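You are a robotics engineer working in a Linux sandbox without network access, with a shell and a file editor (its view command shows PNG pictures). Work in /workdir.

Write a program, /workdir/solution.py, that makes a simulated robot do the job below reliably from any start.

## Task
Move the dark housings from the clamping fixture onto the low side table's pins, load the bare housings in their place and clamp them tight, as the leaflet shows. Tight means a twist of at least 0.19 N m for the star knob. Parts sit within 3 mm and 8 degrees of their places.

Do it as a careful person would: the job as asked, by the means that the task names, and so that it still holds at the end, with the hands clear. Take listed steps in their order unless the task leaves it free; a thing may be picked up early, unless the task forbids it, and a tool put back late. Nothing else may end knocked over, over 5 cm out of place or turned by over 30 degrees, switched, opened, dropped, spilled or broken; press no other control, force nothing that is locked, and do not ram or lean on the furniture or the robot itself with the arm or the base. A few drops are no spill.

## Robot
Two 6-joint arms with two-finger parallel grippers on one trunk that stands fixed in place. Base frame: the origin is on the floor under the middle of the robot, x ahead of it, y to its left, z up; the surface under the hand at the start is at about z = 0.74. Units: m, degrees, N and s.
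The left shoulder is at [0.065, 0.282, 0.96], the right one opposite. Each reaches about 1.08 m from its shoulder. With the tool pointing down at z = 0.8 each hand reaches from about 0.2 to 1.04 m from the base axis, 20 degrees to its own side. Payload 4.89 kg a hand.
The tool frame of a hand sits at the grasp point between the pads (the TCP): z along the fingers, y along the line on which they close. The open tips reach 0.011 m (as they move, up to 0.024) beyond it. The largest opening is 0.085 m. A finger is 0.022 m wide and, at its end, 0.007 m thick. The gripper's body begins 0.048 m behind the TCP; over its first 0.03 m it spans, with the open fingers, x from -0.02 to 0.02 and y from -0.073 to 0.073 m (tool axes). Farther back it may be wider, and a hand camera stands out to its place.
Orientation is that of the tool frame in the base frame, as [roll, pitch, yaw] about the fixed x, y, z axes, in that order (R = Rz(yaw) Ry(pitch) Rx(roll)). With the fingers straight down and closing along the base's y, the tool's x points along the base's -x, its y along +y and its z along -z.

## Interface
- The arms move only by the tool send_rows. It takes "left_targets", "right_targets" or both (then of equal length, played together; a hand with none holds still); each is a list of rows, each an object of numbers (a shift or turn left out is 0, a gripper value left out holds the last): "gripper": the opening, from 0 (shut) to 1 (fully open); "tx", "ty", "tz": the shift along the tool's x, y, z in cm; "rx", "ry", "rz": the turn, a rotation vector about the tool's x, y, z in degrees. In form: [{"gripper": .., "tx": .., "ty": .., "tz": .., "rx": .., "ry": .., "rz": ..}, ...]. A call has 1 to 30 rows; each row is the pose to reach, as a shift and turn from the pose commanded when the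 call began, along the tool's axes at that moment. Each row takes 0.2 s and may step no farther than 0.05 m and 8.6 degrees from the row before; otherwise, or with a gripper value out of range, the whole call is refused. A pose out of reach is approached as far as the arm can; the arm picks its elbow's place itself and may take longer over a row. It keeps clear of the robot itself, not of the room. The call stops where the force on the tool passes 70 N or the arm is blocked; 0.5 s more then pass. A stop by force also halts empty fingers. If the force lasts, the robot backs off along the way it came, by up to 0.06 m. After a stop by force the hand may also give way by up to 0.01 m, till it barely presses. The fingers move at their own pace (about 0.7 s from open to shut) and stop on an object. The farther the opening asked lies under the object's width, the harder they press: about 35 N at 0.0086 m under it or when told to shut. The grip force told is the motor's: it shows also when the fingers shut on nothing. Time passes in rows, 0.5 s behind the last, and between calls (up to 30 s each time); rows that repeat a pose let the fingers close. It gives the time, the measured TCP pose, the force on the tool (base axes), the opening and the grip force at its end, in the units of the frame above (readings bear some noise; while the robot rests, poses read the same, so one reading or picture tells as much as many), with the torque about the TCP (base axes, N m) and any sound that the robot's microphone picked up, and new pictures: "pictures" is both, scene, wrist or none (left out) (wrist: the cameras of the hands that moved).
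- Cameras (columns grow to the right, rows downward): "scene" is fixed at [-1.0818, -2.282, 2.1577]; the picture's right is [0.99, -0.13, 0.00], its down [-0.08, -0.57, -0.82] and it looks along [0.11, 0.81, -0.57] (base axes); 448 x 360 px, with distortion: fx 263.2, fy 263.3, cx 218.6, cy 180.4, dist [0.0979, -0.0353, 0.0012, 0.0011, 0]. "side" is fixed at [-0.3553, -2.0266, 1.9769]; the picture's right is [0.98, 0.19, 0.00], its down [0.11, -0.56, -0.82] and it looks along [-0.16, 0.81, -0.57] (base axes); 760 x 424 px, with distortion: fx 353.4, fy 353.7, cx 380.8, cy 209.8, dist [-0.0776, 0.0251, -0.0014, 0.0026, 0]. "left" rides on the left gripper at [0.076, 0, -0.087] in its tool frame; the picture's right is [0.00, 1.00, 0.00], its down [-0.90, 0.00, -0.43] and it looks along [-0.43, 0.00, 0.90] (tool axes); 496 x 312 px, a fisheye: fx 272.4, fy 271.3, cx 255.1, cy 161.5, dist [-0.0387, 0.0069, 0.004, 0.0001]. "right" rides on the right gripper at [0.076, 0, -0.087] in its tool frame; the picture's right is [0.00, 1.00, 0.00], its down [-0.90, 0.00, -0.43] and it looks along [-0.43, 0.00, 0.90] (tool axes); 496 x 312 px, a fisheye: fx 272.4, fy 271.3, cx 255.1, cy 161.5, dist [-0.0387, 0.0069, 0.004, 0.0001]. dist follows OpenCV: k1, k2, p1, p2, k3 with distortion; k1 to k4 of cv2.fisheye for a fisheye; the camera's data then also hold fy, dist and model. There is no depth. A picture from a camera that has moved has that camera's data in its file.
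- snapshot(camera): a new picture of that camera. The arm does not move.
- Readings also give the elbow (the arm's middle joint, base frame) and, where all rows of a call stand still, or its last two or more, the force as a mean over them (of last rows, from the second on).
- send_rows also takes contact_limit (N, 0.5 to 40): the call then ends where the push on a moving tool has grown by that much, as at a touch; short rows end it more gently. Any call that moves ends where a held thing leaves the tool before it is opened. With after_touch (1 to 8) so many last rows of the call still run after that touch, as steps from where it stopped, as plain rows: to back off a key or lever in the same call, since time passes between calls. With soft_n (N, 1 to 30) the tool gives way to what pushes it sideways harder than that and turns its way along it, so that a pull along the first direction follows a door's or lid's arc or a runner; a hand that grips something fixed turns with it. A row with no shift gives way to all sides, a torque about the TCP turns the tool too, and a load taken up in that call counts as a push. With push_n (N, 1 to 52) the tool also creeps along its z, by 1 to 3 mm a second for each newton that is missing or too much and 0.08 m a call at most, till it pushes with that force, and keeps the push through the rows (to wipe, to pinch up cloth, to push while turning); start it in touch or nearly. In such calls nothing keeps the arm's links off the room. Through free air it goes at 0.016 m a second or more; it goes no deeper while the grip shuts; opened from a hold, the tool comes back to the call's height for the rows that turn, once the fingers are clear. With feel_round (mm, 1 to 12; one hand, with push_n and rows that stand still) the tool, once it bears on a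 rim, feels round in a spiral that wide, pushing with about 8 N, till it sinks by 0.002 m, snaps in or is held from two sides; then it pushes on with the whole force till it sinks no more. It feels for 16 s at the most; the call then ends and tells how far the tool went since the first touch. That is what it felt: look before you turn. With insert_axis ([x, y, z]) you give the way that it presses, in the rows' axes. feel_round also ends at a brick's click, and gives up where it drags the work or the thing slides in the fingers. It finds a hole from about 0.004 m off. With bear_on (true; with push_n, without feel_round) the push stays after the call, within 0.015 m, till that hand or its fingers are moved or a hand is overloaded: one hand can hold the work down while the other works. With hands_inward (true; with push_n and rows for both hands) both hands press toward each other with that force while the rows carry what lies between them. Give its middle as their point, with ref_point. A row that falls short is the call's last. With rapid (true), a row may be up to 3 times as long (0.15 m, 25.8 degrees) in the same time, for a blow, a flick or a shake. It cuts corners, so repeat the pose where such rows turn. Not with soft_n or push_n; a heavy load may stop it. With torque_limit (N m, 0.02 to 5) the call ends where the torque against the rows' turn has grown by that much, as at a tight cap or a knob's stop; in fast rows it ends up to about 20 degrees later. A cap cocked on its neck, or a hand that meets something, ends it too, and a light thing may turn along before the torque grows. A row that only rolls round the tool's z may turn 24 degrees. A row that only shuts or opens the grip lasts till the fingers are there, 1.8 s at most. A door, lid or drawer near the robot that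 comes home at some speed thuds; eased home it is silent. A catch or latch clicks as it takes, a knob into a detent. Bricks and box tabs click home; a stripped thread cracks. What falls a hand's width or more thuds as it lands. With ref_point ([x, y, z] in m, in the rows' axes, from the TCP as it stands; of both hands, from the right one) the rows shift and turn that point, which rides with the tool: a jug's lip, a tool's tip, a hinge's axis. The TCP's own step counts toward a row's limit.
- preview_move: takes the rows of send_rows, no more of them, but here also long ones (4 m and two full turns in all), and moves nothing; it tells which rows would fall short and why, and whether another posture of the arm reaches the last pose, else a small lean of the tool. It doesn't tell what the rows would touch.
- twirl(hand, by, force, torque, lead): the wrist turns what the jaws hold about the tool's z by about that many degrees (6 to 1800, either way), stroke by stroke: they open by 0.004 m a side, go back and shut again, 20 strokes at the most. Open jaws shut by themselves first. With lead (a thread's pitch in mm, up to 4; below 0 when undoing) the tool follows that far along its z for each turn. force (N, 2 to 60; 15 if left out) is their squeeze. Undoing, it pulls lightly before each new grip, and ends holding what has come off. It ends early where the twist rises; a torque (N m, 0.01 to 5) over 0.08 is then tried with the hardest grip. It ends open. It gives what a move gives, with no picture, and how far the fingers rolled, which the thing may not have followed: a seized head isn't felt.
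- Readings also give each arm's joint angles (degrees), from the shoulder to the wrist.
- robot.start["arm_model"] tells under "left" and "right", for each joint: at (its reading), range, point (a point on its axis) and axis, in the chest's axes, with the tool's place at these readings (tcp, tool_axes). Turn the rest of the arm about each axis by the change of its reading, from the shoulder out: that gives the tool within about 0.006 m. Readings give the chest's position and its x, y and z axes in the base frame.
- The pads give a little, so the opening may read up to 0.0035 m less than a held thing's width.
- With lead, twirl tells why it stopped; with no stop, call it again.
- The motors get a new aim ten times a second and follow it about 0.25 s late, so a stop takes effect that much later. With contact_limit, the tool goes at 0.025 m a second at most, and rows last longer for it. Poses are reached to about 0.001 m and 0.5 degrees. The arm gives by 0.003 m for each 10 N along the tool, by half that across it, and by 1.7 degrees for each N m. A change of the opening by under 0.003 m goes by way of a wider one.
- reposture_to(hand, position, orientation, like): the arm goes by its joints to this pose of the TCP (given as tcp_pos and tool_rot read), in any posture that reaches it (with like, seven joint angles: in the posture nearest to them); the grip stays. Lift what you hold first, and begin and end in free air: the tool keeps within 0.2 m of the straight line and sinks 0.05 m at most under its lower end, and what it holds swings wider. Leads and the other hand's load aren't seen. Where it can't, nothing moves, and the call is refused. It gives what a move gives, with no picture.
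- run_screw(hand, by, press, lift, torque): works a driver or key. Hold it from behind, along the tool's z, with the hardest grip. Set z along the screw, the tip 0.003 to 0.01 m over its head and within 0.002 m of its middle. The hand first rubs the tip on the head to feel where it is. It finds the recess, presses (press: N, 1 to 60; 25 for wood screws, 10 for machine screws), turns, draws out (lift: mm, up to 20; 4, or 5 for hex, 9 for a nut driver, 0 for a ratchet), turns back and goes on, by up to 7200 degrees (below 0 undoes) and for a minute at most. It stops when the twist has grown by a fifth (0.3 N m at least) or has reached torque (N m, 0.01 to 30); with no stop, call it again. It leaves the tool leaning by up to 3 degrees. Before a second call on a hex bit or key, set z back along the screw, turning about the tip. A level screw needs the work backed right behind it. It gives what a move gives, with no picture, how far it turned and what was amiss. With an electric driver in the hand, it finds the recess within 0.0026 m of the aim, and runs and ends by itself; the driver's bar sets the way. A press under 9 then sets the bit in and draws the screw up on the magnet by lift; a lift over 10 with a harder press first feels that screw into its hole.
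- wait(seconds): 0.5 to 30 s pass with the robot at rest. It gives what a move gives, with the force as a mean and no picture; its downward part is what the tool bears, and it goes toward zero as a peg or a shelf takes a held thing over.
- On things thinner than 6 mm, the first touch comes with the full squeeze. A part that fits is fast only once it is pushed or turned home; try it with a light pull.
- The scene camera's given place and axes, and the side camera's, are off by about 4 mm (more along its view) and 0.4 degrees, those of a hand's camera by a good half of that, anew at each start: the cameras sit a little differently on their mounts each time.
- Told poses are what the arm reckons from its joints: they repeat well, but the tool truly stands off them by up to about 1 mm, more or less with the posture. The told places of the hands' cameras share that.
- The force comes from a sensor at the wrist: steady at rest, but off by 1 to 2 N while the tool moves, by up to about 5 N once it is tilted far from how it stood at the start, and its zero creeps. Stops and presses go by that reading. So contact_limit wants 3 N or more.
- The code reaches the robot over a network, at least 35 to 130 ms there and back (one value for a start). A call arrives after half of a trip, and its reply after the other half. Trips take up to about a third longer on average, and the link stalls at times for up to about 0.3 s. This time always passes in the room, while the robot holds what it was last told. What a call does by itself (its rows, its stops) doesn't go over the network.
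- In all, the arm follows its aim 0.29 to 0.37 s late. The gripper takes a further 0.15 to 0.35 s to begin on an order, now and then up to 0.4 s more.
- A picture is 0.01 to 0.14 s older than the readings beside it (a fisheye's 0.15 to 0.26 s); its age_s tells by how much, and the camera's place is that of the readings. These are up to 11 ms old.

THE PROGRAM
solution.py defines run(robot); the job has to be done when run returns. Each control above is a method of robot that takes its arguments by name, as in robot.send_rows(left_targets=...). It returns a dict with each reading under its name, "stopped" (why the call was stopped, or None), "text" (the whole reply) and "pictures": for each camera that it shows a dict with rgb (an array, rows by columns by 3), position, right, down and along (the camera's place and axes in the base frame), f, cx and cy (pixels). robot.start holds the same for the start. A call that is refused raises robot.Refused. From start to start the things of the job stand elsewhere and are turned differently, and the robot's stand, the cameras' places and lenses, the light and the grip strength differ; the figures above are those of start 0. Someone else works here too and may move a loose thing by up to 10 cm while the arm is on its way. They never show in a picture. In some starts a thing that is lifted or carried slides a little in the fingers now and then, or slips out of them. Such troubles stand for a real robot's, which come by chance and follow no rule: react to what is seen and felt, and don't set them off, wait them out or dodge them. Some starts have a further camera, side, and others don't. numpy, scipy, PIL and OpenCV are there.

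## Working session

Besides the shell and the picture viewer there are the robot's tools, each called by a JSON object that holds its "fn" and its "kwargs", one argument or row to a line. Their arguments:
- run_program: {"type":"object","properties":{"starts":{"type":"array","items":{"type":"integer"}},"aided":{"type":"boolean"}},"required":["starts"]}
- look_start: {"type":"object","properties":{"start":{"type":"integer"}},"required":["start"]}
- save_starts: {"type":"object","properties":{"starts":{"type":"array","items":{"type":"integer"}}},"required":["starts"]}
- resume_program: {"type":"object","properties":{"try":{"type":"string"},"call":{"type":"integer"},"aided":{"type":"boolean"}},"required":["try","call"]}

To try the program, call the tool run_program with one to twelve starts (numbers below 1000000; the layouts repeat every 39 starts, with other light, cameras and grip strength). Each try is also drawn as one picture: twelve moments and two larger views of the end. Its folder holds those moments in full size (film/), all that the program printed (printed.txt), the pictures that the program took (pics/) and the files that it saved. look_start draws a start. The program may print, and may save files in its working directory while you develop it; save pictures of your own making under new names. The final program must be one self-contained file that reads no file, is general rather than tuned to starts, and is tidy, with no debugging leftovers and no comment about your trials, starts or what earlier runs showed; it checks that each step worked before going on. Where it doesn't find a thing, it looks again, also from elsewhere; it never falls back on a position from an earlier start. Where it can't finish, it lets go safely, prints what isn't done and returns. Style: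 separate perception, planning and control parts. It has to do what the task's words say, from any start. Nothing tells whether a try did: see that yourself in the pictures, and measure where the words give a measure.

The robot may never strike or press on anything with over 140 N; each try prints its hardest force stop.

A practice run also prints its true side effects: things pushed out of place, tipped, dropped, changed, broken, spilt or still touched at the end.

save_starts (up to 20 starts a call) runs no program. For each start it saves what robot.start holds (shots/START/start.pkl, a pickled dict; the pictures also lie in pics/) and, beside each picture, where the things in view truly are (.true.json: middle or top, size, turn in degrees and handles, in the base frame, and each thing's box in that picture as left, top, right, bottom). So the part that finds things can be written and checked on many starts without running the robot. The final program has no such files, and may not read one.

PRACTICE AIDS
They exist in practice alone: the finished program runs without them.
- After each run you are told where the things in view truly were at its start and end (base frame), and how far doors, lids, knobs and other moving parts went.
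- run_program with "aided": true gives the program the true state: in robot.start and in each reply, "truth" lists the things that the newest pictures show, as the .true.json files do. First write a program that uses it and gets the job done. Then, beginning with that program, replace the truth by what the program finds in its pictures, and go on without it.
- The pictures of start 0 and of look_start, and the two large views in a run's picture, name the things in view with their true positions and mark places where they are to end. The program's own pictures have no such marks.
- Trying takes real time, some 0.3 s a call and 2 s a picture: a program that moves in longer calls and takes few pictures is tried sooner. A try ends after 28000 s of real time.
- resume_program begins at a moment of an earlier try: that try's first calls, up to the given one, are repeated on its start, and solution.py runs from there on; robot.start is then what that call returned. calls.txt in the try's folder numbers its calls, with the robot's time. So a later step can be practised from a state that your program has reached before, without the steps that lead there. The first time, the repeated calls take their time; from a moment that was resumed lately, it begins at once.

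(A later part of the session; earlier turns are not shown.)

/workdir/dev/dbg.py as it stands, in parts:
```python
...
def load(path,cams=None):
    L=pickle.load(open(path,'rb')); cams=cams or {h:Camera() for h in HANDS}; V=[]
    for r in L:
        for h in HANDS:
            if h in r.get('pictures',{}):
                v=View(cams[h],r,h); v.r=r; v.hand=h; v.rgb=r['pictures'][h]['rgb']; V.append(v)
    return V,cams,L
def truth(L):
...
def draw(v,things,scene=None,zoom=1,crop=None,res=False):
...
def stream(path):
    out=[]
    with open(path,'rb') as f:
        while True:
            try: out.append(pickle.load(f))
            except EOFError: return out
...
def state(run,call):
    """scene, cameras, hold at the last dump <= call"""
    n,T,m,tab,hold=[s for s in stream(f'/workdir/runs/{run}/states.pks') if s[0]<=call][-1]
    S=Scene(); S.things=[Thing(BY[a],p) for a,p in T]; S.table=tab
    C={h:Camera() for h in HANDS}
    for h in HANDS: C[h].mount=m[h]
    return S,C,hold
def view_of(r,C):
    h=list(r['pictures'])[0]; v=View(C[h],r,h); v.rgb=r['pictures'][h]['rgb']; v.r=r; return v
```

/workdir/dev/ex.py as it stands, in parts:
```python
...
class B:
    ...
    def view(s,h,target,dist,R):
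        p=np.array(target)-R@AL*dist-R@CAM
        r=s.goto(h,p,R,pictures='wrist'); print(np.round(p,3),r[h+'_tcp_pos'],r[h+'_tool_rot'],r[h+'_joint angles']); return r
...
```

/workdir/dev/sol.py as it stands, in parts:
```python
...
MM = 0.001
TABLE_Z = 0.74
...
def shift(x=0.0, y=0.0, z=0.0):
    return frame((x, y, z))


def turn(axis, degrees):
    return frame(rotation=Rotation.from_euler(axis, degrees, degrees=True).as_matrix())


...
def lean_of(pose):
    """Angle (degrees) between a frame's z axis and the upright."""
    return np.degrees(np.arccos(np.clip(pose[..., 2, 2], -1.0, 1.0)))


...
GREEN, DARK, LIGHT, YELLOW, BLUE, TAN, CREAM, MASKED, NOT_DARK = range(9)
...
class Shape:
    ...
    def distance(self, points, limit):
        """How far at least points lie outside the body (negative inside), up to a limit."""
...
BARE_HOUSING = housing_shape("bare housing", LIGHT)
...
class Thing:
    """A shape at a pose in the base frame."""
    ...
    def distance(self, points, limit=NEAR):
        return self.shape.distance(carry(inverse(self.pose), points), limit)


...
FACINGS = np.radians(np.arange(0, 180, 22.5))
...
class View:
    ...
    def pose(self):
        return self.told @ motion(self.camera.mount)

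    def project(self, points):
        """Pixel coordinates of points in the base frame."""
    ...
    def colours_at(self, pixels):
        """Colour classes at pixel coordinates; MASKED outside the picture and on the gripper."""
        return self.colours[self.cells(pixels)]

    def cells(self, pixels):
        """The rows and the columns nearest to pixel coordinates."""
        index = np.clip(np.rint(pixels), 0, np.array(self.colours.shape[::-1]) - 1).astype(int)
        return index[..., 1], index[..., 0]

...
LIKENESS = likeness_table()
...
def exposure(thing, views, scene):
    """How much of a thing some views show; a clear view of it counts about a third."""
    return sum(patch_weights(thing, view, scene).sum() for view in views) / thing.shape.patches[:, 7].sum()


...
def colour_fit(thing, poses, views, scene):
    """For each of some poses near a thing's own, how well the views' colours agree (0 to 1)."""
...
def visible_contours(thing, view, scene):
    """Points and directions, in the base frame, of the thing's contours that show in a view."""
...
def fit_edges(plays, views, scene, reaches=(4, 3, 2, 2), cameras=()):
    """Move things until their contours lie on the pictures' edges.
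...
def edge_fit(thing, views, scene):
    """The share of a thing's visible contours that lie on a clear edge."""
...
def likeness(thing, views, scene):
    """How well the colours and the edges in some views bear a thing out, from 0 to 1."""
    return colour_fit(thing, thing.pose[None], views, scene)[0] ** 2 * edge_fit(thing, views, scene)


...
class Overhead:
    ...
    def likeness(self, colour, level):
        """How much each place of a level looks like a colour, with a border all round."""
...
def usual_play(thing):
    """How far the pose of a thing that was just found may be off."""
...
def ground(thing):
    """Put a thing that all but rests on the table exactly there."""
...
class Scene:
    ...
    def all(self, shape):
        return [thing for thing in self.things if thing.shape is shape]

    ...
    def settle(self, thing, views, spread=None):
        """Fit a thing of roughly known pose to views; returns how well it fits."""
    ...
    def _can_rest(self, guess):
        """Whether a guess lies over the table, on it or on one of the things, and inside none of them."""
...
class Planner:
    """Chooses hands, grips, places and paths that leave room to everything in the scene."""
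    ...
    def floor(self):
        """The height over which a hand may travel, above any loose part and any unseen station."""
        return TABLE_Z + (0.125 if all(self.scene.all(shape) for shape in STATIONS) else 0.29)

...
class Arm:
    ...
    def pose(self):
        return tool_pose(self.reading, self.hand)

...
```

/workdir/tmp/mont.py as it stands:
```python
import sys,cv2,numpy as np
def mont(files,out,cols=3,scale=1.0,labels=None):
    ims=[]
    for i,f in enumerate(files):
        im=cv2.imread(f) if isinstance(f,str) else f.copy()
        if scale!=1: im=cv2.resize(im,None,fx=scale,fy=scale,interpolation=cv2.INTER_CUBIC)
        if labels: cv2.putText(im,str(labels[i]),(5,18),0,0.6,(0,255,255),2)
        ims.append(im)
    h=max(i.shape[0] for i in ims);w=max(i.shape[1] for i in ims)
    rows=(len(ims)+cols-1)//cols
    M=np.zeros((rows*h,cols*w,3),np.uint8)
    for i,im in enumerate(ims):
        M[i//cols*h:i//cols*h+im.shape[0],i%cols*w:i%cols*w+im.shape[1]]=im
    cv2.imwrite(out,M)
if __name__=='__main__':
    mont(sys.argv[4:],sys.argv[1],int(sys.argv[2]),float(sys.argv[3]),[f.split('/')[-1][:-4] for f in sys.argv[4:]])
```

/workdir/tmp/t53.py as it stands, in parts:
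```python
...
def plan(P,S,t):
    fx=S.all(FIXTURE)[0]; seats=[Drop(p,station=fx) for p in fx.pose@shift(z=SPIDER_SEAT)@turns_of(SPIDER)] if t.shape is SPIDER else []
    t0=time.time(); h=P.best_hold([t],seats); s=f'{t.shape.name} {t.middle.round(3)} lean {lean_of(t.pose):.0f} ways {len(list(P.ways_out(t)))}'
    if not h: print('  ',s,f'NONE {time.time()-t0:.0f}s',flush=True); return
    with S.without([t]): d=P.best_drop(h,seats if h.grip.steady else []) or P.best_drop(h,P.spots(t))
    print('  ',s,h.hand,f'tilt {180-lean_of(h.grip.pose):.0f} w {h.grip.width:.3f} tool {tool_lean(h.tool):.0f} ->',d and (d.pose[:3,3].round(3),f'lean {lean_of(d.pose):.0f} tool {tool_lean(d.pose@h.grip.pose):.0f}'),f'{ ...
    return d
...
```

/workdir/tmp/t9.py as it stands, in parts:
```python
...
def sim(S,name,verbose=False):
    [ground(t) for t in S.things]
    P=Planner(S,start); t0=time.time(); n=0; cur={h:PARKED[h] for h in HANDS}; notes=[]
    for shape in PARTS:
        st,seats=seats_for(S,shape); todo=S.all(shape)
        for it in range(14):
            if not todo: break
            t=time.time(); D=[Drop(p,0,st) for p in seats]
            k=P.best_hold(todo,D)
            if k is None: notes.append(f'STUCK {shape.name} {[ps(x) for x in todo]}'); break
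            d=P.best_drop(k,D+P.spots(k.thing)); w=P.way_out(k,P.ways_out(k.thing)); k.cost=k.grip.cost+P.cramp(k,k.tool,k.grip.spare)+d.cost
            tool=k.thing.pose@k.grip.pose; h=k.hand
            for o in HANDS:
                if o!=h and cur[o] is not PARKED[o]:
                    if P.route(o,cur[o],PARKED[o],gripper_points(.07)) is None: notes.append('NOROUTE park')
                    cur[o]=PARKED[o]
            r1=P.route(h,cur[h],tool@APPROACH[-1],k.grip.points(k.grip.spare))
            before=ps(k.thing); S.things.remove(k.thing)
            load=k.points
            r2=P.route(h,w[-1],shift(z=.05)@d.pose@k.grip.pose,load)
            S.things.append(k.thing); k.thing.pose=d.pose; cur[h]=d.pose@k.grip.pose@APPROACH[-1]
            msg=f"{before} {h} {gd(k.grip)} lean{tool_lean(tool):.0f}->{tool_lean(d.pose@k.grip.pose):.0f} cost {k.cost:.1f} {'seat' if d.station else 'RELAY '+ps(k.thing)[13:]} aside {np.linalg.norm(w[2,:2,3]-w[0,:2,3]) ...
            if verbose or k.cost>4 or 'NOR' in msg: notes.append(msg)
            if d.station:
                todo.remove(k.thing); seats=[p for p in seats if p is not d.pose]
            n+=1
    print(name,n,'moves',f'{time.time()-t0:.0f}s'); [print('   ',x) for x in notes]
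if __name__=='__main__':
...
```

View /workdir/tmp/m.png

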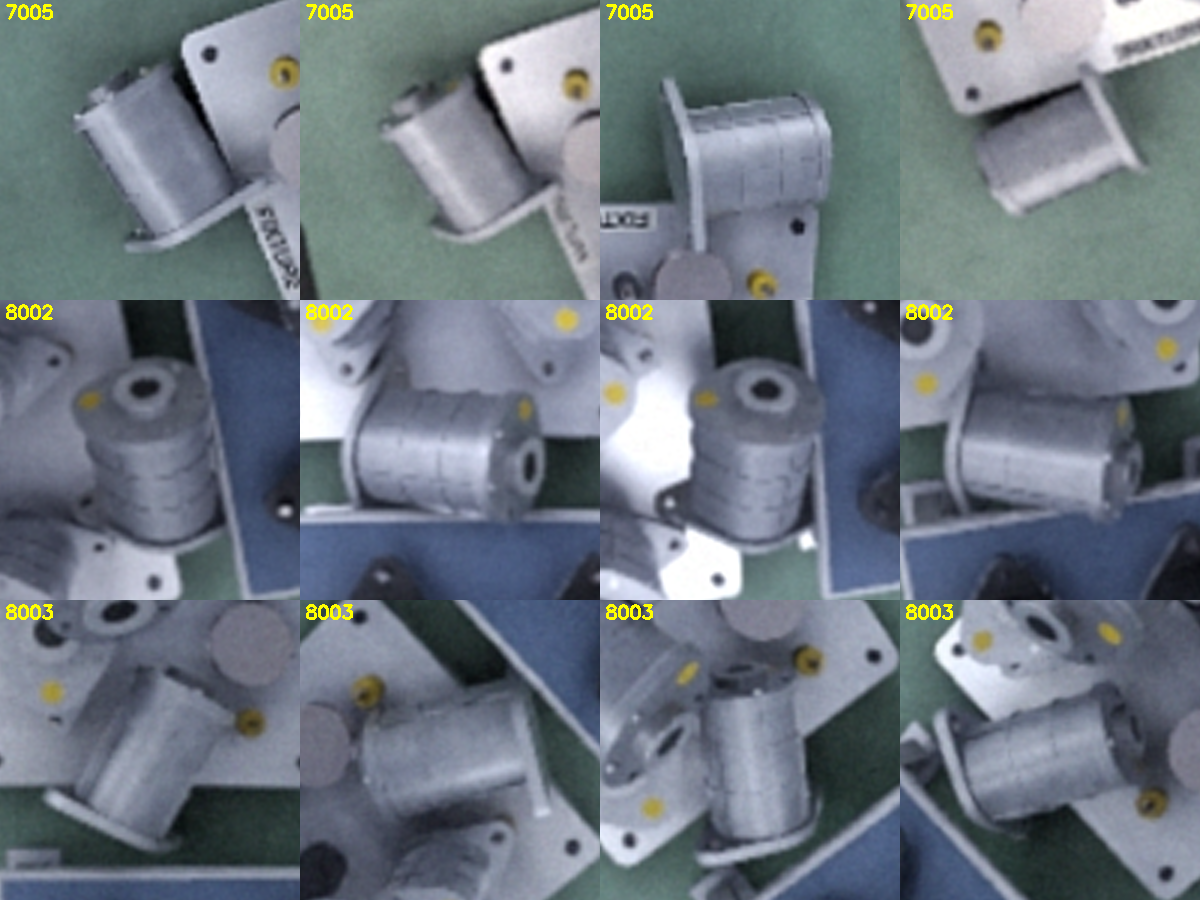

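```bash
cd /workdir; ls -d runs/023_* runs/019_* | tr '\n' ' '; ls runs/023_start5038 runs/023_start2039 | head -30; cat > tmp/t56.py <<'EOF'
import sys,pickle,time; sys.path+=['/workdir/dev','/workdir/tmp']
from dbg import *
import re
def groups(run):
    L=stream(f'/workdir/runs/{run}/log.pks'); out=[]; last=0
    for line in open(f'/workdir/runs/{run}/dev.txt'):
        m=re.match(r'\[(\d+) \d+s\] (\S+)(.*)',line)
        if not m: continue
        n=int(m[1])
        if m[2]=='LOOKED' and 'bare' in m[3]:
            R=[r for r in L[last+1:n+1] if r['pictures']][-3:]
            out.append((n,m[3],R))
        last=n if m[2] in('LOOKED','RECOVER') else last
    return out
if __name__=='__main__':
  cases=[]
  for run in ('031_start7005','031_start8002','031_start8003','023_start5038','023_start2039'):
    for n,txt,R in groups(run):
        T=[x for x in truth(R) if 'bare' in x['name'] and x['tilt']>5]
        S,C,hold=state(run,n)
        V=[view_of(r,C) for r in R]
        T=[x for x in T if sum(np.linalg.norm(v.pose[:3,3]-x['centre'])<.45 and v.colours_at(v.project(np.array(x['centre'])))!=MASKED for v in V)>=2]
        if T:
            print(run,n,txt,len(R),[(np.round(x['centre'],3).tolist(),x['tilt']) for x in T],len(S.all(BARE_HOUSING)))
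            cases.append((run,n,R,T))
  pickle.dump(cases,open('/workdir/tmp/cases.pkl','wb'))
EOF
python3 tmp/t56.py
```

```text
runs/019_start2002 runs/019_start2003 runs/019_start2004 runs/019_start2005 runs/019_start2006 runs/019_start2007 runs/019_start2008 runs/019_start2009 runs/019_start2010 runs/019_start2012 runs/019_start2013 runs/019_start2014 runs/023_start2036 runs/023_start2037 runs/023_start2038 runs/023_start2039 runs/023_start5035 runs/023_start5036 runs/023_start5037 runs/023_start5038 runs/023_start6006 runs/023_start6007 runs/023_start6008 runs/023_start6009 runs/023_start2039:
calls.txt
dev.txt
film
film.png
log.pks
pics
printed.txt
solution.py
states.pks

runs/023_start5038:
calls.txt
dev.txt
film
film.png
log.pks
pics
printed.txt
solution.py
states.pks
031_start7005 320  [ 0.53 -0.16] missing ['bare housing'] 3 [([0.45, -0.171, 0.768], 91)] 3
031_start7005 364  [ 0.5  -0.25] missing ['bare housing'] 3 [([0.45, -0.171, 0.768], 91)] 3
031_start7005 415  [ 0.53 -0.16] missing ['bare housing'] 3 [([0.45, -0.171, 0.768], 91)] 3
031_start8002 308  [ 0.58 -0.2 ] missing ['bare housing'] 3 [([0.577, -0.233, 0.799], 58)] 3
031_start8002 350  [ 0.5  -0.25] missing ['bare housing'] 3 [([0.577, -0.233, 0.799], 58)] 3
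031_start8002 377  [ 0.63 -0.11] missing ['bare housing'] 3 [([0.78, -0.077, 0.766], 91), ([0.577, -0.233, 0.799], 58)] 3
031_start8002 421  [ 0.5  -0.25] missing ['bare housing'] 3 [([0.577, -0.233, 0.799], 58)] 3
031_start8002 453  [ 0.8  -0.25] missing ['bare housing'] 3 [([0.577, -0.233, 0.799], 58)] 3
031_start8002 504  [0.52 0.16] missing ['bare housing'] 3 [([0.561, 0.152, 0.766], 91)] 3
031_start8002 546  [ 0.5  -0.25] missing ['bare housing'] 3 [([0.577, -0.233, 0.799], 58)] 3
031_start8002 555  [0.5  0.15] missing ['bare housing'] 3 [([0.561, 0.152, 0.766], 91)] 3
031_start8002 570  [ 0.8  -0.25] missing ['bare housing'] 3 [([0.577, -0.233, 0.799], 58)] 3
031_start8002 658  [ 0.5  -0.25] missing ['bare housing'] 3 [([0.577, -0.233, 0.799], 58)] 3
031_start8002 687  [ 0.8  -0.25] missing ['bare housing'] 3 [([0.577, -0.233, 0.799], 58)] 3
031_start8002 732  [ 0.52 -0.15] missing ['bare housing'] 3 [([0.577, -0.233, 0.799], 58)] 3
031_start8002 772  [ 0.5  -0.25] missing ['bare housing'] 3 [([0.577, -0.233, 0.799], 58)] 3
031_start8002 815  [ 0.52 -0.15] missing ['bare housing'] 3 [([0.577, -0.233, 0.799], 58)] 3
031_start8002 854  [ 0.5  -0.25] missing ['bare housing'] 3 [([0.577, -0.233, 0.799], 58)] 3
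031_start8002 880  [ 0.8  -0.25] missing ['bare housing'] 3 [([0.577, -0.233, 0.799], 58)] 3
031_start8002 900  [ 0.52 -0.15] missing ['bare housing'] 3 [([0.577, -0.233, 0.799], 58)] 3
031_start8002 940  [ 0.5  -0.25] missing ['bare housing'] 3 [([0.577, -0.233, 0.799], 58)] 3
031_start8003 298  [ 0.61 -0.2 ] missing ['bare housing'] 3 [([0.624, -0.256, 0.778], 87)] 3
031_start8003 341  [ 0.5  -0.25] missing ['bare housing'] 3 [([0.624, -0.256, 0.778], 87)] 3
031_start8003 426  [ 0.59 -0.12] missing ['bare housing'] 3 [([0.593, -0.161, 0.862], 56)] 2
031_start8003 469  [ 0.5  -0.25] missing ['bare housing'] 3 [([0.593, -0.161, 0.862], 56), ([0.624, -0.256, 0.778], 87)] 2
031_start8003 500  [ 0.8  -0.25] missing ['bare housing'] 3 [([0.593, -0.161, 0.862], 56)] 2
031_start8003 525  [ 0.59 -0.12] missing ['bare housing'] 3 [([0.593, -0.161, 0.862], 56), ([0.624, -0.256, 0.778], 87)] 2
031_start8003 568  [ 0.5  -0.25] missing ['bare housing'] 3 [([0.593, -0.161, 0.862], 56), ([0.624, -0.256, 0.778], 87)] 2
031_start8003 592  [ 0.8  -0.25] missing ['bare housing'] 3 [([0.593, -0.161, 0.862], 56), ([0.624, -0.256, 0.778], 87)] 2
031_start8003 612  [ 0.59 -0.12] missing ['bare housing'] 3 [([0.593, -0.161, 0.862], 56)] 2
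031_start8003 652  [ 0.5  -0.25] missing ['bare housing'] 3 [([0.593, -0.161, 0.862], 56), ([0.624, -0.256, 0.778], 87)] 2
031_start8003 680  [ 0.8  -0.25] missing ['bare housing'] 3 [([0.593, -0.161, 0.862], 56), ([0.624, -0.256, 0.778], 87)] 2
023_start2039 296  [ 0.5  -0.25] missing ['bare housing'] 3 [([0.555, -0.212, 0.789], 102)] 3
023_start2039 392  [ 0.5  -0.25] missing ['bare housing'] 3 [([0.555, -0.212, 0.789], 102)] 3
023_start2039 484  [ 0.5  -0.25] missing ['bare housing'] 3 [([0.555, -0.212, 0.789], 102)] 3
023_start2039 579  [ 0.5  -0.25] missing ['bare housing'] 3 [([0.555, -0.212, 0.789], 102)] 3
023_start2039 673  [ 0.5  -0.25] missing ['bare housing'] 3 [([0.555, -0.212, 0.789], 102)] 3
```

```bash
cd /workdir; grep -n "LOOKED\|!!" runs/023_start5038/dev.txt | head -12; cat > tmp/t57.py <<'EOF'
import sys,pickle,time; sys.path+=['/workdir/dev','/workdir/tmp']
from dbg import *
cases=pickle.load(open('/workdir/tmp/cases.pkl','rb'))
pick={('031_start7005',320),('031_start8002',308),('031_start8003',298),('031_start8003',426),('023_start2039',296)}
ims=[]; poses={}
for run,n,R,T in cases:
    if (run,n) not in pick: continue
    S,C,hold=state(run,n); V=[view_of(r,C) for r in R]; x=T[-1]; c=np.array(x['centre'])
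    t0=time.time(); G=[]
    for way in range(0,360,30):
        for roll in range(0,360,45):
            p=shift(*c)@turn('z',way)@turn('y',x['tilt'])@turn('z',roll)@shift(*-BARE_HOUSING.middle)
            t=Thing(BARE_HOUSING,p); fit_edges({t:usual_play(t)},V,S.things,(6,4,3,2)); G.append((likeness(t,V,S.things),way,roll,t))
    G.sort(key=lambda g:-g[0])
    for f,way,roll,t in G[:3]:
        f2=S.settle(t,V); e=Rotation.from_matrix(t.pose[:3,:3]).as_euler('ZYZ',degrees=True).round()
        print(run,n,f'{f:.2f} {f2:.2f}',e,(t.middle-c).round(3),'col',colour_fit(t,t.pose[None],V,S.things).round(2),'edge',round(edge_fit(t,V,S.things),2),'rest',S._can_rest(t),'expo',round(exposure(t,V,S.things),2),f'{time.time()-t0:.0f}s')
    t=G[0][3]; poses[run,n]=t.pose
    ims+=[draw(v,[t],S.things+[t],3,(c,130)).copy() for v in V]
pickle.dump(poses,open('/workdir/tmp/poses.pkl','wb'))
mont(ims,'/workdir/tmp/m.png',6)
EOF
python3 tmp/t57.py
```

```text
27:[86 205s] !! _move the right hand didn't get through: stopped in row 15 (right hand): the held thing left the tool; the commanded pose is now the measured one
29:[98 233s] LOOKED [ 0.62 -0.24] missing ['dark housing']
30:[130 319s] LOOKED [ 0.5  -0.65] missing ['dark housing']
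31:[140 347s] LOOKED [ 0.5  -0.25] missing ['dark housing']
32:[150 380s] LOOKED [0.5  0.15] missing ['dark housing']
33:[161 412s] LOOKED [ 0.8  -0.65] missing ['dark housing']
34:[170 438s] LOOKED [ 0.8  -0.25] missing ['dark housing', 'bare housing']
35:[182 477s] LOOKED [0.8  0.15] missing ['dark housing', 'bare housing']
48:[221 580s] LOOKED [ 0.55 -0.33] missing ['dark housing']
49:[254 670s] LOOKED [ 0.5  -0.65] missing ['dark housing']
50:[263 698s] LOOKED [ 0.5  -0.25] missing ['dark housing']
51:[273 731s] LOOKED [0.5  0.15] missing ['dark housing']
031_start7005 320 0.45 0.53 [99. 93. 70.] [0.002 0.001 0.001] col [0.97] edge 0.57 rest True expo 0.58 3s
031_start7005 320 0.43 0.58 [  99.   92. -106.] [ 0.     0.001 -0.002] col [0.96] edge 0.62 rest True expo 0.58 3s
031_start7005 320 0.36 0.24 [ 98.  92. 174.] [-0.001  0.001  0.015] col [0.9] edge 0.29 rest True expo 0.5 3s
031_start8002 308 0.46 0.46 [-4. 58. 85.] [-0.001 -0.001 -0.   ] col [0.92] edge 0.55 rest True expo 0.74 5s
031_start8002 308 0.30 0.32 [-5. 58. 64.] [-0.001  0.    -0.001] col [0.85] edge 0.45 rest True expo 0.74 5s
031_start8002 308 0.26 0.34 [-3. 60. 79.] [-0.     0.001 -0.001] col [0.87] edge 0.45 rest True expo 0.75 6s
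031_start8003 298 0.36 0.29 [  63.   91. -173.] [ 0.001 -0.001  0.005] col [0.82] edge 0.43 rest True expo 0.54 4s
031_start8003 298 0.34 0.29 [-114.  103.   -2.] [-0.003 -0.001  0.001] col [0.95] edge 0.32 rest True expo 0.49 4s
031_start8003 298 0.34 0.35 [ 63.  88. -51.] [ 0.002 -0.    -0.001] col [0.8] edge 0.54 rest True expo 0.57 4s
031_start8003 426 0.30 0.43 [-77.  57. 117.] [0.003 0.    0.   ] col [0.96] edge 0.47 rest True expo 0.63 4s
031_start8003 426 0.26 0.48 [-76.  56. 114.] [ 0.002 -0.    -0.   ] col [0.96] edge 0.52 rest True expo 0.64 4s
031_start8003 426 0.25 0.31 [-78.  59.  -8.] [-0.    -0.001 -0.001] col [0.92] edge 0.37 rest True expo 0.5 4s
023_start2039 296 0.54 0.52 [  2. 102. 138.] [ 0.001  0.    -0.   ] col [0.94] edge 0.59 rest True expo 0.56 3s
023_start2039 296 0.47 0.53 [  2. 102. 138.] [0.001 0.    0.   ] col [0.95] edge 0.59 rest True expo 0.57 4s
023_start2039 296 0.38 0.37 [  3. 103.  -7.] [0.    0.    0.001] col [0.98] edge 0.39 rest True expo 0.49 4s
```

View /workdir/tmp/m.png

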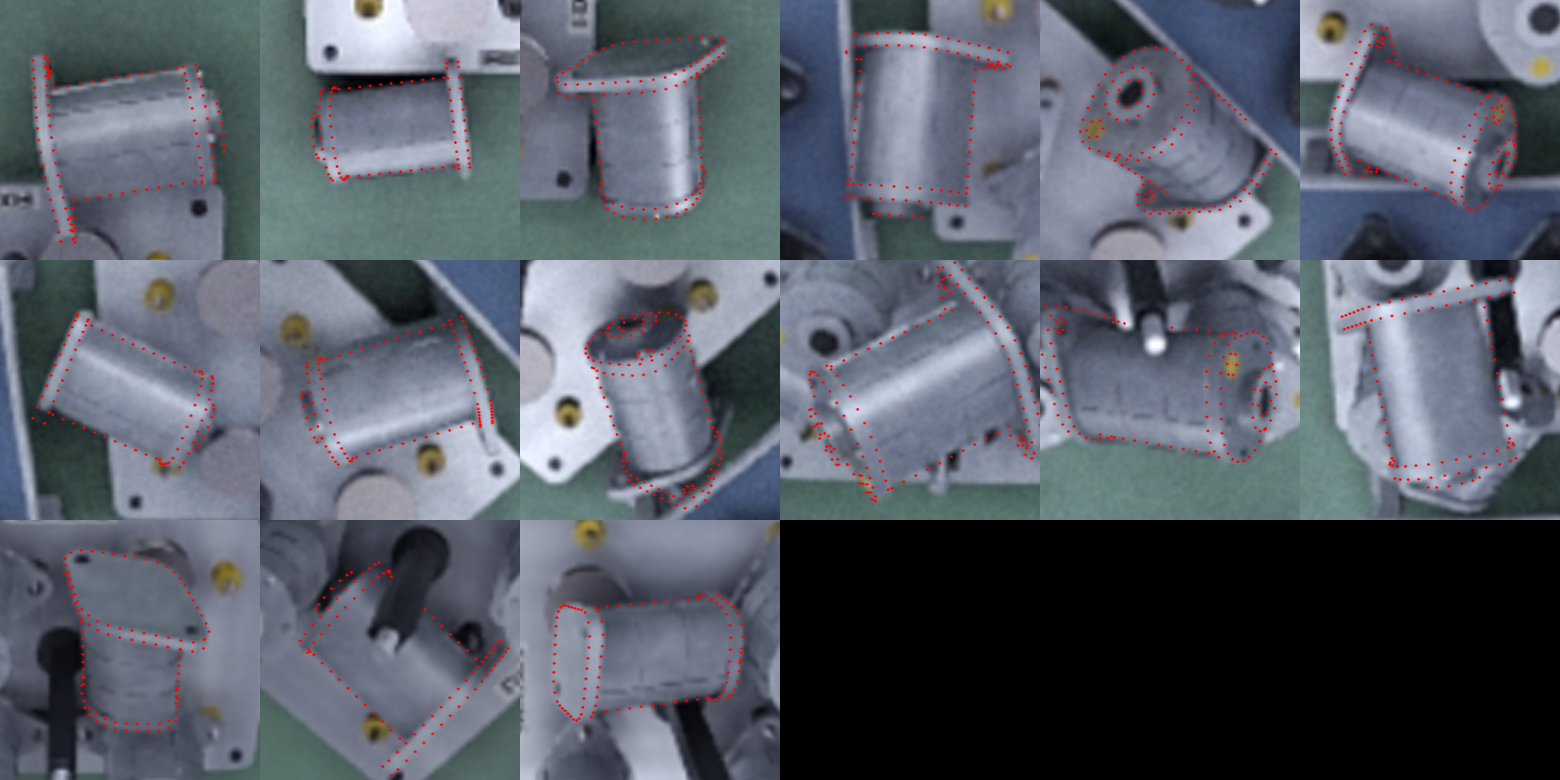

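```bash
cd /workdir; cat > tmp/t58.py <<'EOF'
import sys,pickle,time; sys.path+=['/workdir/dev','/workdir/tmp']
from dbg import *
from t53 import plan
poses=pickle.load(open('/workdir/tmp/poses.pkl','rb'))
for (run,n),p in poses.items():
    start=stream(f'/workdir/runs/{run}/log.pks')[0]; S,C,hold=state(run,n); P=Planner(S,start); print(run,n)
    t=Thing(BARE_HOUSING,p); ground(t); S.things.append(t)
    for _ in range(3):
        d=plan(P,S,t)
        if not d or lean_of(d.pose)<5: break
        t.pose=d.pose
EOF
python3 tmp/t58.py; cat src/42_grips.py
```

```text
031_start7005 320
   bare housing [ 0.452 -0.17   0.769] lean 93 ways 16 right tilt 45 w 0.057 tool 51 -> (array([ 0.38, -0.06,  0.74]), 'lean 0 tool 45') 4s
031_start8002 308
   bare housing [ 0.576 -0.234  0.799] lean 58 ways 0 NONE 1s
031_start8003 298
   bare housing [ 0.625 -0.257  0.786] lean 91 ways 3 right tilt 75 w 0.050 tool 18 -> (array([ 0.41, -0.24,  0.74]), 'lean 0 tool 75') 7s
031_start8003 426
   bare housing [ 0.596 -0.161  0.862] lean 57 ways 4 right tilt 15 w 0.050 tool 51 -> (array([ 0.41, -0.15,  0.74]), 'lean 0 tool 15') 3s
023_start2039 296
   bare housing [ 0.556 -0.212  0.789] lean 102 ways 3 NONE 4s
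# ---------------------------------------------------------------------------------------------
# Planning: ways to hold the parts
# ---------------------------------------------------------------------------------------------

FULL_OPENING = 85 * MM
WIDE, NARROW = 22 * MM, 11 * MM     # by how much the fingers open beyond a part
HOVER = 100 * MM                    # how far behind its grip a hand stops to look
APPROACH = np.array([shift(z=-back * HOVER) for back in (0, 0.12, 0.25, 0.4, 0.55, 0.75, 1)])


@dataclass(eq=False)
class Grip:
    """A way to hold a shape."""
    pose: np.ndarray        # of the tool, in the shape's frame
    width: float            # between the pads when they hold it
    spare: float            # how much wider they open on the way to it
    cost: float
    steady: bool            # good enough to seat the part, not only to carry it

    def points(self, spare=0.0):
        return gripper_points(round(self.width + spare, 3))


def grip_pair(contact, yaw, tilt, back, width, cost, steady):
    """One grip with a wide and one with a narrow opening; the TCP stays `back` behind the contact."""
    pose = frame(np.multiply(contact, MM)) @ turn("z", yaw) @ turn("y", tilt) @ DOWN @ shift(z=-back * MM)
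    return [Grip(pose, width * MM, spare, cost + abs(tilt) / 15 + extra, steady)
            for spare, extra in ((min(WIDE, FULL_OPENING - width * MM), 0.0), (NARROW, 1.5))]


def housing_grips():
    """Grips on the body or the cap, steady where both pads meet the body's round part."""
    holds = [(53, 0, 0.0), (53, 8, 0.7), (42, 0, 0.5), (42, 8, 1.0), (74, 0, 2.5), (74, 11, 3.5)]
    for yaw, tilt, (height, back, cost) in itertools.product(range(0, 360, 15), range(-105, 106, 15), holds):
        if (height < 50 and abs(tilt) < 45) or (height > 70 and abs(tilt) > 30):
            continue
        across = HOUSING_BODY @ turn("z", yaw)[:2, 1]
        middle = HOUSING_BODY[[across.argmin(), across.argmax()]].mean(axis=0)
        askew = min(yaw % 180, -yaw % 180)
        width = np.ptp(across) + 2 * (height > 70)
        yield from grip_pair((*middle, height), yaw, tilt, back, width, cost + askew / 12, askew <= 45)


def knob_grips():
    """Grips on two points of the star, and slanting ones between the points to turn the knob over."""
    for yaw, tilt, higher in itertools.product(range(30, 390, 60), range(-30, 31, 15), (0, 4)):
        yield from grip_pair((0, 0, 11), yaw, tilt, 15 + higher + abs(tilt) / 6, 35, higher / 4, tilt == 0)
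    for yaw, side, (height, tilt) in itertools.product(range(0, 360, 60), (1, -1), ((13, 45), (7, 135))):
        yield from grip_pair((0, 0, height), yaw, side * tilt, 20, 39, 1.0, False)


def spider_grips():
    """Grips in the corners between the arms, and slanting ones on an arm to set a tipped spider right."""
    for yaw in range(0, 360, 90):
        yield from grip_pair((0, 0, 5), yaw, 0, 18.5, 50, 0.0, True)
        yield from grip_pair((0, 0, 5), yaw, 180, 16, 50, -3.0, False)
        on_arm = carry(turn("z", yaw), np.array([(35.0, 35.0, 5.0)]))[0]
        for side, tilt in itertools.product((1, -1), (-30, 0, 25, 45, 70, 90, 110, 135, 157, 180)):
            back = 13 if 50 < tilt < 130 else 18
            yield from grip_pair(on_arm, yaw + 135 - 90 * side, tilt * side, back, 20, 1.0 + side / 2, False)


@cache
def grips_of(shape):
    if shape in HOUSINGS:
        return [grip for grip in housing_grips()
                if shape.distance(carry(grip.pose, palm_points(grip)), NEAR).min() > 2 * MM]
    return list(spider_grips() if shape is SPIDER else knob_grips())


def halfway_rests(thing):
    """The turns in which a thing that isn't upright may be set down, to get upright from there."""
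    if thing.shape is SPIDER:       # on the tip of one arm, from where it sinks flat, or upside down
        return [turn("y", -lean) @ turn("z", roll) for lean in (8, 30, 50, 180) for roll in range(45, 360, 90)]
    if lean_of(thing.pose) < 60:
        return []
    if thing.shape is KNOB:         # on its side
        return [turn("y", 90) @ turn("z", roll) for roll in range(0, 360, 60)]
    return [frame(rotation=thing.pose[:3, :3])]


def palm_points(grip):
    """The gripper's points without those of its pads and their roots, which come close to what it holds."""
    points = grip.points(grip.spare)
    return points[(points[:, 2] < -47 * MM) | (np.abs(points[:, 1]) > (grip.width + grip.spare) / 2 + 3 * MM)]
```

```bash
cd /workdir; cat src/10_geometry.py | sed -n 1,102p | grep -n "^def \|^[A-Z]" ; sed -n 1,102p src/20_shapes.py; sed -n 200,289p src/20_shapes.py
```

```text
5:def frame(position=(0.0, 0.0, 0.0), rotation=np.eye(3)):
13:def shift(x=0.0, y=0.0, z=0.0):
17:def turn(axis, degrees):
21:def motion(step):
26:def step_of(pose):
32:def inverse(pose):
36:def carry(pose, points):
41:def nudged(pose, step, pivot):
46:def apart(first, second):
52:def lean_of(pose):
57:def lowest(poses, points):
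62:def unit(vectors):
66:def rounded(*circles):
74:def box(x0, x1, y0, y1):
79:def along(outline, spacing):
91:def outward(directions):
96:def at_height(points, z):
100:def depth_in(outline, place):
# ---------------------------------------------------------------------------------------------
# Shapes (dimensions in mm, each shape in its own frame with z up from its underside)
# ---------------------------------------------------------------------------------------------

GREEN, DARK, LIGHT, YELLOW, BLUE, TAN, CREAM, MASKED, NOT_DARK = range(9)
UP = np.array([0.0, 0.0, 1.0])
NEAR = 20 * MM


class Shape:
    """A rigid body made of convex prisms, with the contours and colours that a camera sees."""

    def __init__(self, name, spacing, symmetry=1):
        self.name = name
        self.spacing = spacing
        self.symmetry = symmetry            # how often a full turn about z brings it onto itself
        self.solids = []                    # (face planes, lowest corner, highest corner)
        self.skin = np.zeros((0, 3))        # points spread over the surface
        self.contours = np.zeros((0, 14))   # point, direction, both faces' normals, is a crease, range
        self.patches = np.zeros((0, 8))     # point, normal, colour, weight
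        self.seats = []                     # poses that it offers to other things

    def prism(self, outline, low, high, seen="top side bottom", place=np.eye(4)):
        """Add a convex prism; `seen` names the edges that show in pictures."""
        corners = carry(place, np.vstack([at_height(outline, low), at_height(outline, high)]) * MM)
        planes = np.unique(ConvexHull(corners).equations.round(7), axis=0)
        self.solids.append((planes, corners.min(axis=0), corners.max(axis=0)))
        points, directions = along(outline, self.spacing)
        for name, z, face in (("top", high, UP), ("bottom", low, -UP)):
            if name in seen:
                self._contour(at_height(points, z), at_height(directions, 0), outward(directions), face, 1, place)
        count = max(1, round((high - low) / self.spacing))
        if "side" in seen:
            faces = outward(unit(np.roll(outline, -1, axis=0) - outline))
            before = np.roll(faces, 1, axis=0)
            for z in low + (np.arange(count) + 0.5) * (high - low) / count:
                self._contour(at_height(outline, z), UP, faces, before, np.sum(faces * before, 1) < 0.7, place)
        rings = [at_height(points, z) * MM for z in np.linspace(low, high, count + 1)]
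        self.skin = np.vstack([self.skin, carry(place, np.vstack(rings))] + [corners] * (len(outline) < 9))

    def mark(self, outline, z, face=UP, within=np.inf):
        """Add the contour of a hole or of a spot in a level face, which shows within some distance."""
        points, directions = along(outline, self.spacing)
        self._contour(at_height(points, z), at_height(directions, 0), face, face, 1, np.eye(4), within * MM)

    def colour(self, points, normals, colour, weight):
        """Add surface points of one colour, which share a weight."""
        columns = [np.broadcast_to(normals, points.shape), np.tile((colour, weight / len(points)), (len(points), 1))]
        self.patches = np.vstack([self.patches, np.hstack([points * MM] + columns)])

    def colour_ring(self, outline, z, spacing, colour, weight, normal=UP):
        self.colour(at_height(along(outline, spacing)[0], z), normal, colour, weight)

    def colour_wall(self, outline, heights, spacing, colour, weight):
        points, directions = along(outline, spacing)
        for z in heights:
            self.colour(at_height(points, z), outward(directions), colour, weight / len(heights))

    def _contour(self, points, direction, face, other_face, crease, place, within=np.inf):
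        vectors = [np.broadcast_to(v, points.shape) @ place[:3, :3].T for v in (direction, face, other_face)]
        rows = np.c_[carry(place, points * MM), np.hstack(vectors), np.broadcast_to(crease, len(points)),
                     np.full(len(points), within)]
        self.contours = np.vstack([self.contours, rows])

    @cached_property
    def middle(self):
        return (self.skin.min(axis=0) + self.skin.max(axis=0)) / 2

    @cached_property
    def radius(self):
        return np.linalg.norm(self.skin - self.middle, axis=1).max()

    @cached_property
    def pivot(self):
        """The middle of what shows from above."""
        return np.average(self.patches[:, :3], axis=0, weights=self.patches[:, 7] * (self.patches[:, 5] > 0))

    def distance(self, points, limit):
        """How far at least points lie outside the body (negative inside), up to a limit."""
        nearest = np.full(len(points), limit)
        for planes, low, high in self.solids:
            outside_box = np.maximum(low - points, points - high).max(axis=1)
            close = np.flatnonzero(outside_box < limit)
            outside = (points[close] @ planes[:, :3].T + planes[:, 3]).max(axis=1)
            nearest[close] = np.minimum(nearest[close], np.maximum(outside, outside_box[close]))
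        return nearest

    def hides(self, points, eye, margin=-0.7 * MM):
        """Which points the body, grown by a margin, hides from an eye."""
        planes = np.vstack([solid[0] for solid in self.solids])
        firsts = np.cumsum([0] + [len(solid[0]) for solid in self.solids[:-1]])
        start = points @ planes[:, :3].T + planes[:, 3] - margin
        slope = planes[:, :3] @ eye + planes[:, 3] - margin - start + 1e-12
        crossing = -start / slope
        enters = np.maximum.reduceat(np.where(slope < 0, crossing, 0.0), firsts, axis=1)
        leaves = np.minimum.reduceat(np.where(slope > 0, crossing, 1.0), firsts, axis=1)
        return np.any(np.maximum(enters, 0.0) < np.minimum(leaves, 1.0), axis=1)


def disc(x, y, radius):
    return rounded((x, y, radius))

def leaflet_shape():
    """A sheet that leans back on a prop, away from its lower edge along y."""
    shape = Shape("leaflet", spacing=25)
    length, sheet = 306, turn("y", -60)
    shape.prism(box(0, length, -210, 210), -2, 0, "top", sheet)
    shape.prism(np.array([(5, 0), (193, 0), (153, 256)]), -208, 208, "", turn("x", 90))
    face = np.array(list(itertools.product(np.linspace(0.05, 0.95, 6) * length, np.linspace(-204, 204, 7), [0])))
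    shape.colour(carry(sheet, face), sheet[:3, 2], CREAM, 6)
    border = [(-8, y) for y in range(-200, 201, 50)] + [(x, y) for x in (2, 10, 20) for y in (-218, 218)]
    shape.colour(at_height(np.array(border), 0), UP, GREEN, 3)
    return shape


def finger_reach(opening):
    """How far the finger tips stand beyond the TCP at an opening."""
    return np.sqrt((57.5 * MM) ** 2 - (opening / 2 - 5.7 * MM) ** 2) - 33 * MM


def finger_shape(opening):
    """Both fingers with their knuckles, in the tool frame."""
    shape = Shape("gripper", spacing=12)
    half, tip = opening / 2 / MM, finger_reach(opening) / MM
    for side in (1, -1):
        shape.prism(box(-11, 11, side * half, side * (half + 7.5)), tip - 7, tip, "")
        shape.prism(box(-11, 11, side * half, side * (half + 13.5)), tip - 39, tip - 7, "")
        shape.prism(box(-20, 20, side * (half - 2), side * (half + 32)), -50, tip - 42, "")
        shape.prism(box(-20, 20, side * 25, side * 73), -100, -48, "")
    return shape


@cache
def gripper_points(opening):
    """Points all over the gripper and its camera, in the tool frame."""
    shape = finger_shape(opening)
    shape.spacing = 18
    shape.prism(box(-20, 20, -25, 25), -90, -48, "")
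    shape.prism(box(-55, -30, -30, 30), -118, -82, "")
    shape.prism(box(60, 100, -16, 16), -115, -83, "")
    shape.prism(disc(0, 0, 40), -150, -90, "")
    undersides = np.array([(0, 0, -48), (70, 0, -83), (80, 0, -83), (90, 0, -83), (48, 0, -100)]) * MM
    return np.vstack([shape.skin, undersides])


HOUSING_BODY = rounded((-2, 0, 25), (18.5, 0, 11))
DARK_HOUSING = housing_shape("dark housing", DARK)
BARE_HOUSING = housing_shape("bare housing", LIGHT)
SPIDER = spider_shape()
KNOB = knob_shape()
FIXTURE = fixture_shape()
SIDE_TABLE = side_table_shape()
LEAFLET = leaflet_shape()

STATIONS = (SIDE_TABLE, FIXTURE, LEAFLET)
HOUSINGS = (DARK_HOUSING, BARE_HOUSING)
PARTS = (*HOUSINGS, SPIDER, KNOB)
EXPECTED = {SIDE_TABLE: 1, FIXTURE: 1, LEAFLET: 1, DARK_HOUSING: 4, BARE_HOUSING: 4, SPIDER: 1, KNOB: 1}

# The half turn after which a part looks much the same as before.
LOOKALIKE = {**dict.fromkeys(HOUSINGS, shift(x=-4 * MM) @ turn("z", 180)),
             SPIDER: shift(z=10 * MM) @ turn("x", 180), KNOB: shift(z=20 * MM) @ turn("x", 180)}

SPIDER_SEAT, KNOB_SEAT = 110 * MM, 138 * MM     # heights on the fixture; the knob's is where its thread starts
KNOB_TRAVEL = 8 * MM
THREAD_LEAD = 1.25 * MM
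LEAD_IN = {DARK_HOUSING: 15 * MM, BARE_HOUSING: 15 * MM, SPIDER: 34 * MM, KNOB: 6 * MM}    # from a pin's tip down
LIFT = {DARK_HOUSING: 85 * MM, BARE_HOUSING: 85 * MM, SPIDER: 55 * MM, KNOB: 25 * MM}      # till it is clear


def turns_of(shape):
    """The turns about z in which a shape fits its seat."""
    return np.array([turn("z", yaw) for yaw in range(0, 360, 10 if shape is KNOB else 360 // shape.symmetry)])


@dataclass(eq=False)
class Thing:
    """A shape at a pose in the base frame."""
    shape: Shape
    pose: np.ndarray
    seated: bool = False        # was felt and seen to go home on a seat

    @property
    def middle(self):
        return carry(self.pose, self.shape.middle[None])[0]

    @property
    def pivot(self):
        return carry(self.pose, self.shape.pivot[None])[0]

    def distance(self, points, limit=NEAR):
        return self.shape.distance(carry(inverse(self.pose), points), limit)
```

```bash
cd /workdir; cat > tmp/t59.py <<'EOF'
import sys,pickle,time; sys.path+=['/workdir/dev','/workdir/tmp']
from dbg import *
import itertools
def outline(thing,view,scene):
    contours = visible_contours(thing, view, scene)
    du, dv = (view.project(contours[:, :3] + MM * contours[:, 3:]) - view.project(contours[:, :3])).T
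    return np.argmax(np.abs(np.sin(np.arctan2(dv, du) - FACINGS[:, None])), axis=0), contours[:,:3]
def strange(view,scene,sigma,erase=True):
    edges=view.nearness>.99
    if erase:
        for t in scene:
            f,p=outline(t,view,scene); known=np.zeros(view.colours.shape,np.uint8)
            c=visible_contours(t,view,scene); h=t.shape.spacing*MM*.6
            a,b=[np.rint(view.project(c[:,:3]+s*h*c[:,3:])).astype(np.int32) for s in (1,-1)]
            if len(c): cv2.polylines(known,list(np.stack([a,b],1)),False,1,4)
            edges&=known==0
    d=np.array([cv2.distanceTransform(np.uint8(~e),cv2.DIST_L2,3) for e in edges])
    return np.exp(-np.square(np.minimum(d,30)/sigma))
def hunt(S,shape,V,sigma=5,erase=True,step=8,keep=30):
    colour=LIGHT if shape is BARE_HOUSING else DARK
    P=np.stack(np.meshgrid(np.arange(.15,1.2,step*MM),np.arange(-.9,.55,step*MM),TABLE_Z+np.arange(27,140,11)*MM),-1).reshape(-1,3)
    seen=np.array([v.colours_at(v.project(P)) for v in V]); near=np.array([np.linalg.norm(P-v.pose[:3,3],axis=1)<.45 for v in V])
    P=P[(((seen!=MASKED)&near).sum(0)>=2)&np.all((seen==MASKED)|(LIKENESS[colour][seen]>.15),axis=0)]
    gap=np.min([P[:,2]-TABLE_Z]+[t.distance(P,.1) for t in S.things],axis=0)
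    P=P[(gap>17*MM)&(gap<40*MM)]
    N=[strange(v,S.things,sigma,erase) for v in V]
    out=[]; cell=np.floor(P[:,:2]/.15); 
    att=[turn('z',w)@turn('y',l)@turn('z',r)@shift(*-shape.middle) for l in (30,50,70,90,105) for w in range(0,360,15) for r in range(0,180,30)]
    for c in np.unique(cell,axis=0):
        Q=P[np.all(cell==c,1)]; mid=Q.mean(0)
        if len(Q)<10: continue
        for a in att:
            g=Thing(shape,shift(*mid)@a); tot=np.zeros(len(Q)); n=30
            for v,nn in zip(V,N):
                f,p=outline(g,v,[]); f,p=f[::2],p[::2]
                tot+=nn[(f,*v.cells(v.project((Q-mid)[:,None]+p)))].sum(1); n+=len(f)
            i=tot.argmax(); out.append((tot[i]/n,Thing(shape,shift(*Q[i])@a)))
    out.sort(key=lambda x:-x[0])
    return out[:keep],len(P),len(np.unique(cell,axis=0))
if __name__=='__main__':
  cases=pickle.load(open('/workdir/tmp/cases.pkl','rb'))
  pick={('031_start7005',320),('031_start8002',308),('031_start8003',298),('031_start8003',426),('023_start2039',296)}
  for run,n,R,T in cases:
    if (run,n) not in pick: continue
    S,C,hold=state(run,n); V=[view_of(r,C) for r in R]; c=np.array(T[-1]['centre'])
    t0=time.time(); G,np_,nc=hunt(S,BARE_HOUSING,V,erase=sys.argv[1]=='1'); t1=time.time()
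    print(run,n,np_,nc,f'{t1-t0:.0f}s',' '.join(f'{s:.2f}/{np.linalg.norm(g.middle-c)*1e3:.0f}' for s,g in G[:16]))
    F=[(S.settle(g,V),g) for s,g in G[:12]]
    print('     ',' '.join(f'{f:.2f}/{np.linalg.norm(g.middle-c)*1e3:.0f}' for f,g in F),f'{time.time()-t1:.0f}s',flush=True)
EOF
python3 tmp/t59.py 1 > tmp/a.txt & python3 tmp/t59.py 0 > tmp/b.txt; wait; cat tmp/a.txt; echo; cat tmp/b.txt
```

```text
031_start7005 320 1398 8 29s 0.69/4 0.69/4 0.68/4 0.68/4 0.66/4 0.66/4 0.65/8 0.65/4 0.65/11 0.65/10 0.65/10 0.65/4 0.65/4 0.64/4 0.64/4 0.63/4
      0.37/2 0.30/5 0.49/1 0.32/10 0.25/18 0.42/3 0.52/2 0.51/3 0.23/16 0.16/20 0.13/19 0.18/18 1s
031_start8002 308 1966 11 48s 0.68/6 0.67/6 0.66/6 0.65/6 0.65/6 0.65/4 0.64/11 0.64/16 0.63/12 0.63/12 0.63/4 0.63/12 0.63/323 0.63/6 0.62/16 0.62/323
      0.25/13 0.44/1 0.21/5 0.26/5 0.29/1 0.30/2 0.28/8 0.29/13 0.19/9 0.33/5 0.23/8 0.22/5 3s
031_start8003 298 2336 12 54s 0.67/4 0.67/4 0.67/4 0.65/4 0.65/4 0.64/4 0.64/4 0.64/4 0.63/4 0.63/4 0.63/7 0.63/4 0.63/244 0.62/4 0.62/7 0.62/4
      0.27/6 0.35/3 0.25/13 0.25/8 0.29/3 0.22/7 0.20/14 0.26/3 0.29/4 0.24/5 0.16/10 0.27/4 2s
031_start8003 426 1539 5 40s 0.64/120 0.61/119 0.61/111 0.60/130 0.58/120 0.58/120 0.58/111 0.58/128 0.58/130 0.58/125 0.57/119 0.57/137 0.57/117 0.57/120 0.57/117 0.57/120
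      0.22/123 0.18/115 0.19/111 0.18/129 0.19/120 0.14/120 0.19/106 0.17/130 0.23/128 0.18/118 0.24/120 0.25/134 3s
023_start2039 296 1062 8 38s 0.66/3 0.63/3 0.61/3 0.60/3 0.59/3 0.57/3 0.57/3 0.56/9 0.56/5 0.56/3 0.56/5 0.56/5 0.55/36 0.55/3 0.55/5 0.54/35
      0.36/2 0.47/2 0.39/2 0.39/2 0.30/2 0.35/2 0.41/2 0.25/4 0.18/5 0.47/1 0.17/7 0.20/9 3s

031_start7005 320 1398 8 32s 0.72/4 0.70/4 0.70/4 0.70/4 0.69/4 0.69/4 0.68/4 0.68/4 0.68/4 0.68/12 0.67/8 0.67/12 0.67/10 0.67/10 0.67/10 0.67/10
      0.30/5 0.37/2 0.32/10 0.42/3 0.51/3 0.49/1 0.25/18 0.18/18 0.52/3 0.23/11 0.52/2 0.20/12 2s
031_start8002 308 1966 11 49s 0.71/4 0.70/6 0.70/6 0.69/6 0.69/6 0.68/6 0.68/11 0.68/12 0.67/4 0.67/6 0.67/4 0.67/4 0.67/12 0.67/12 0.67/16 0.66/12
      0.30/2 0.25/13 0.21/5 0.44/1 0.29/1 0.26/5 0.30/11 0.27/10 0.23/8 0.34/4 0.26/7 0.37/2 3s
031_start8003 298 2336 12 58s 0.70/4 0.70/4 0.69/4 0.69/4 0.68/4 0.68/4 0.68/4 0.67/4 0.67/12 0.67/7 0.66/7 0.65/4 0.65/12 0.65/4 0.65/13 0.65/4
      0.27/6 0.35/3 0.25/13 0.24/5 0.25/8 0.29/3 0.26/3 0.27/4 0.29/5 0.20/5 0.29/2 0.20/14 3s
031_start8003 426 1539 5 41s 0.70/19 0.69/6 0.69/120 0.69/19 0.68/68 0.68/16 0.68/15 0.68/9 0.68/8 0.68/107 0.68/10 0.68/15 0.68/16 0.68/8 0.68/9 0.68/98
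      0.24/23 0.45/3 0.22/123 0.20/21 0.27/66 0.21/15 0.23/12 0.27/11 0.32/0 0.19/107 0.26/7 0.24/15 3s
023_start2039 296 1062 8 37s 0.72/3 0.69/3 0.68/3 0.67/3 0.67/3 0.65/3 0.65/5 0.65/43 0.64/9 0.64/5 0.64/3 0.64/5 0.64/35 0.63/45 0.63/3 0.63/17
      0.36/2 0.39/2 0.47/2 0.30/2 0.39/2 0.47/1 0.17/7 0.09/43 0.25/4 0.20/9 0.35/2 0.18/5 3s
```

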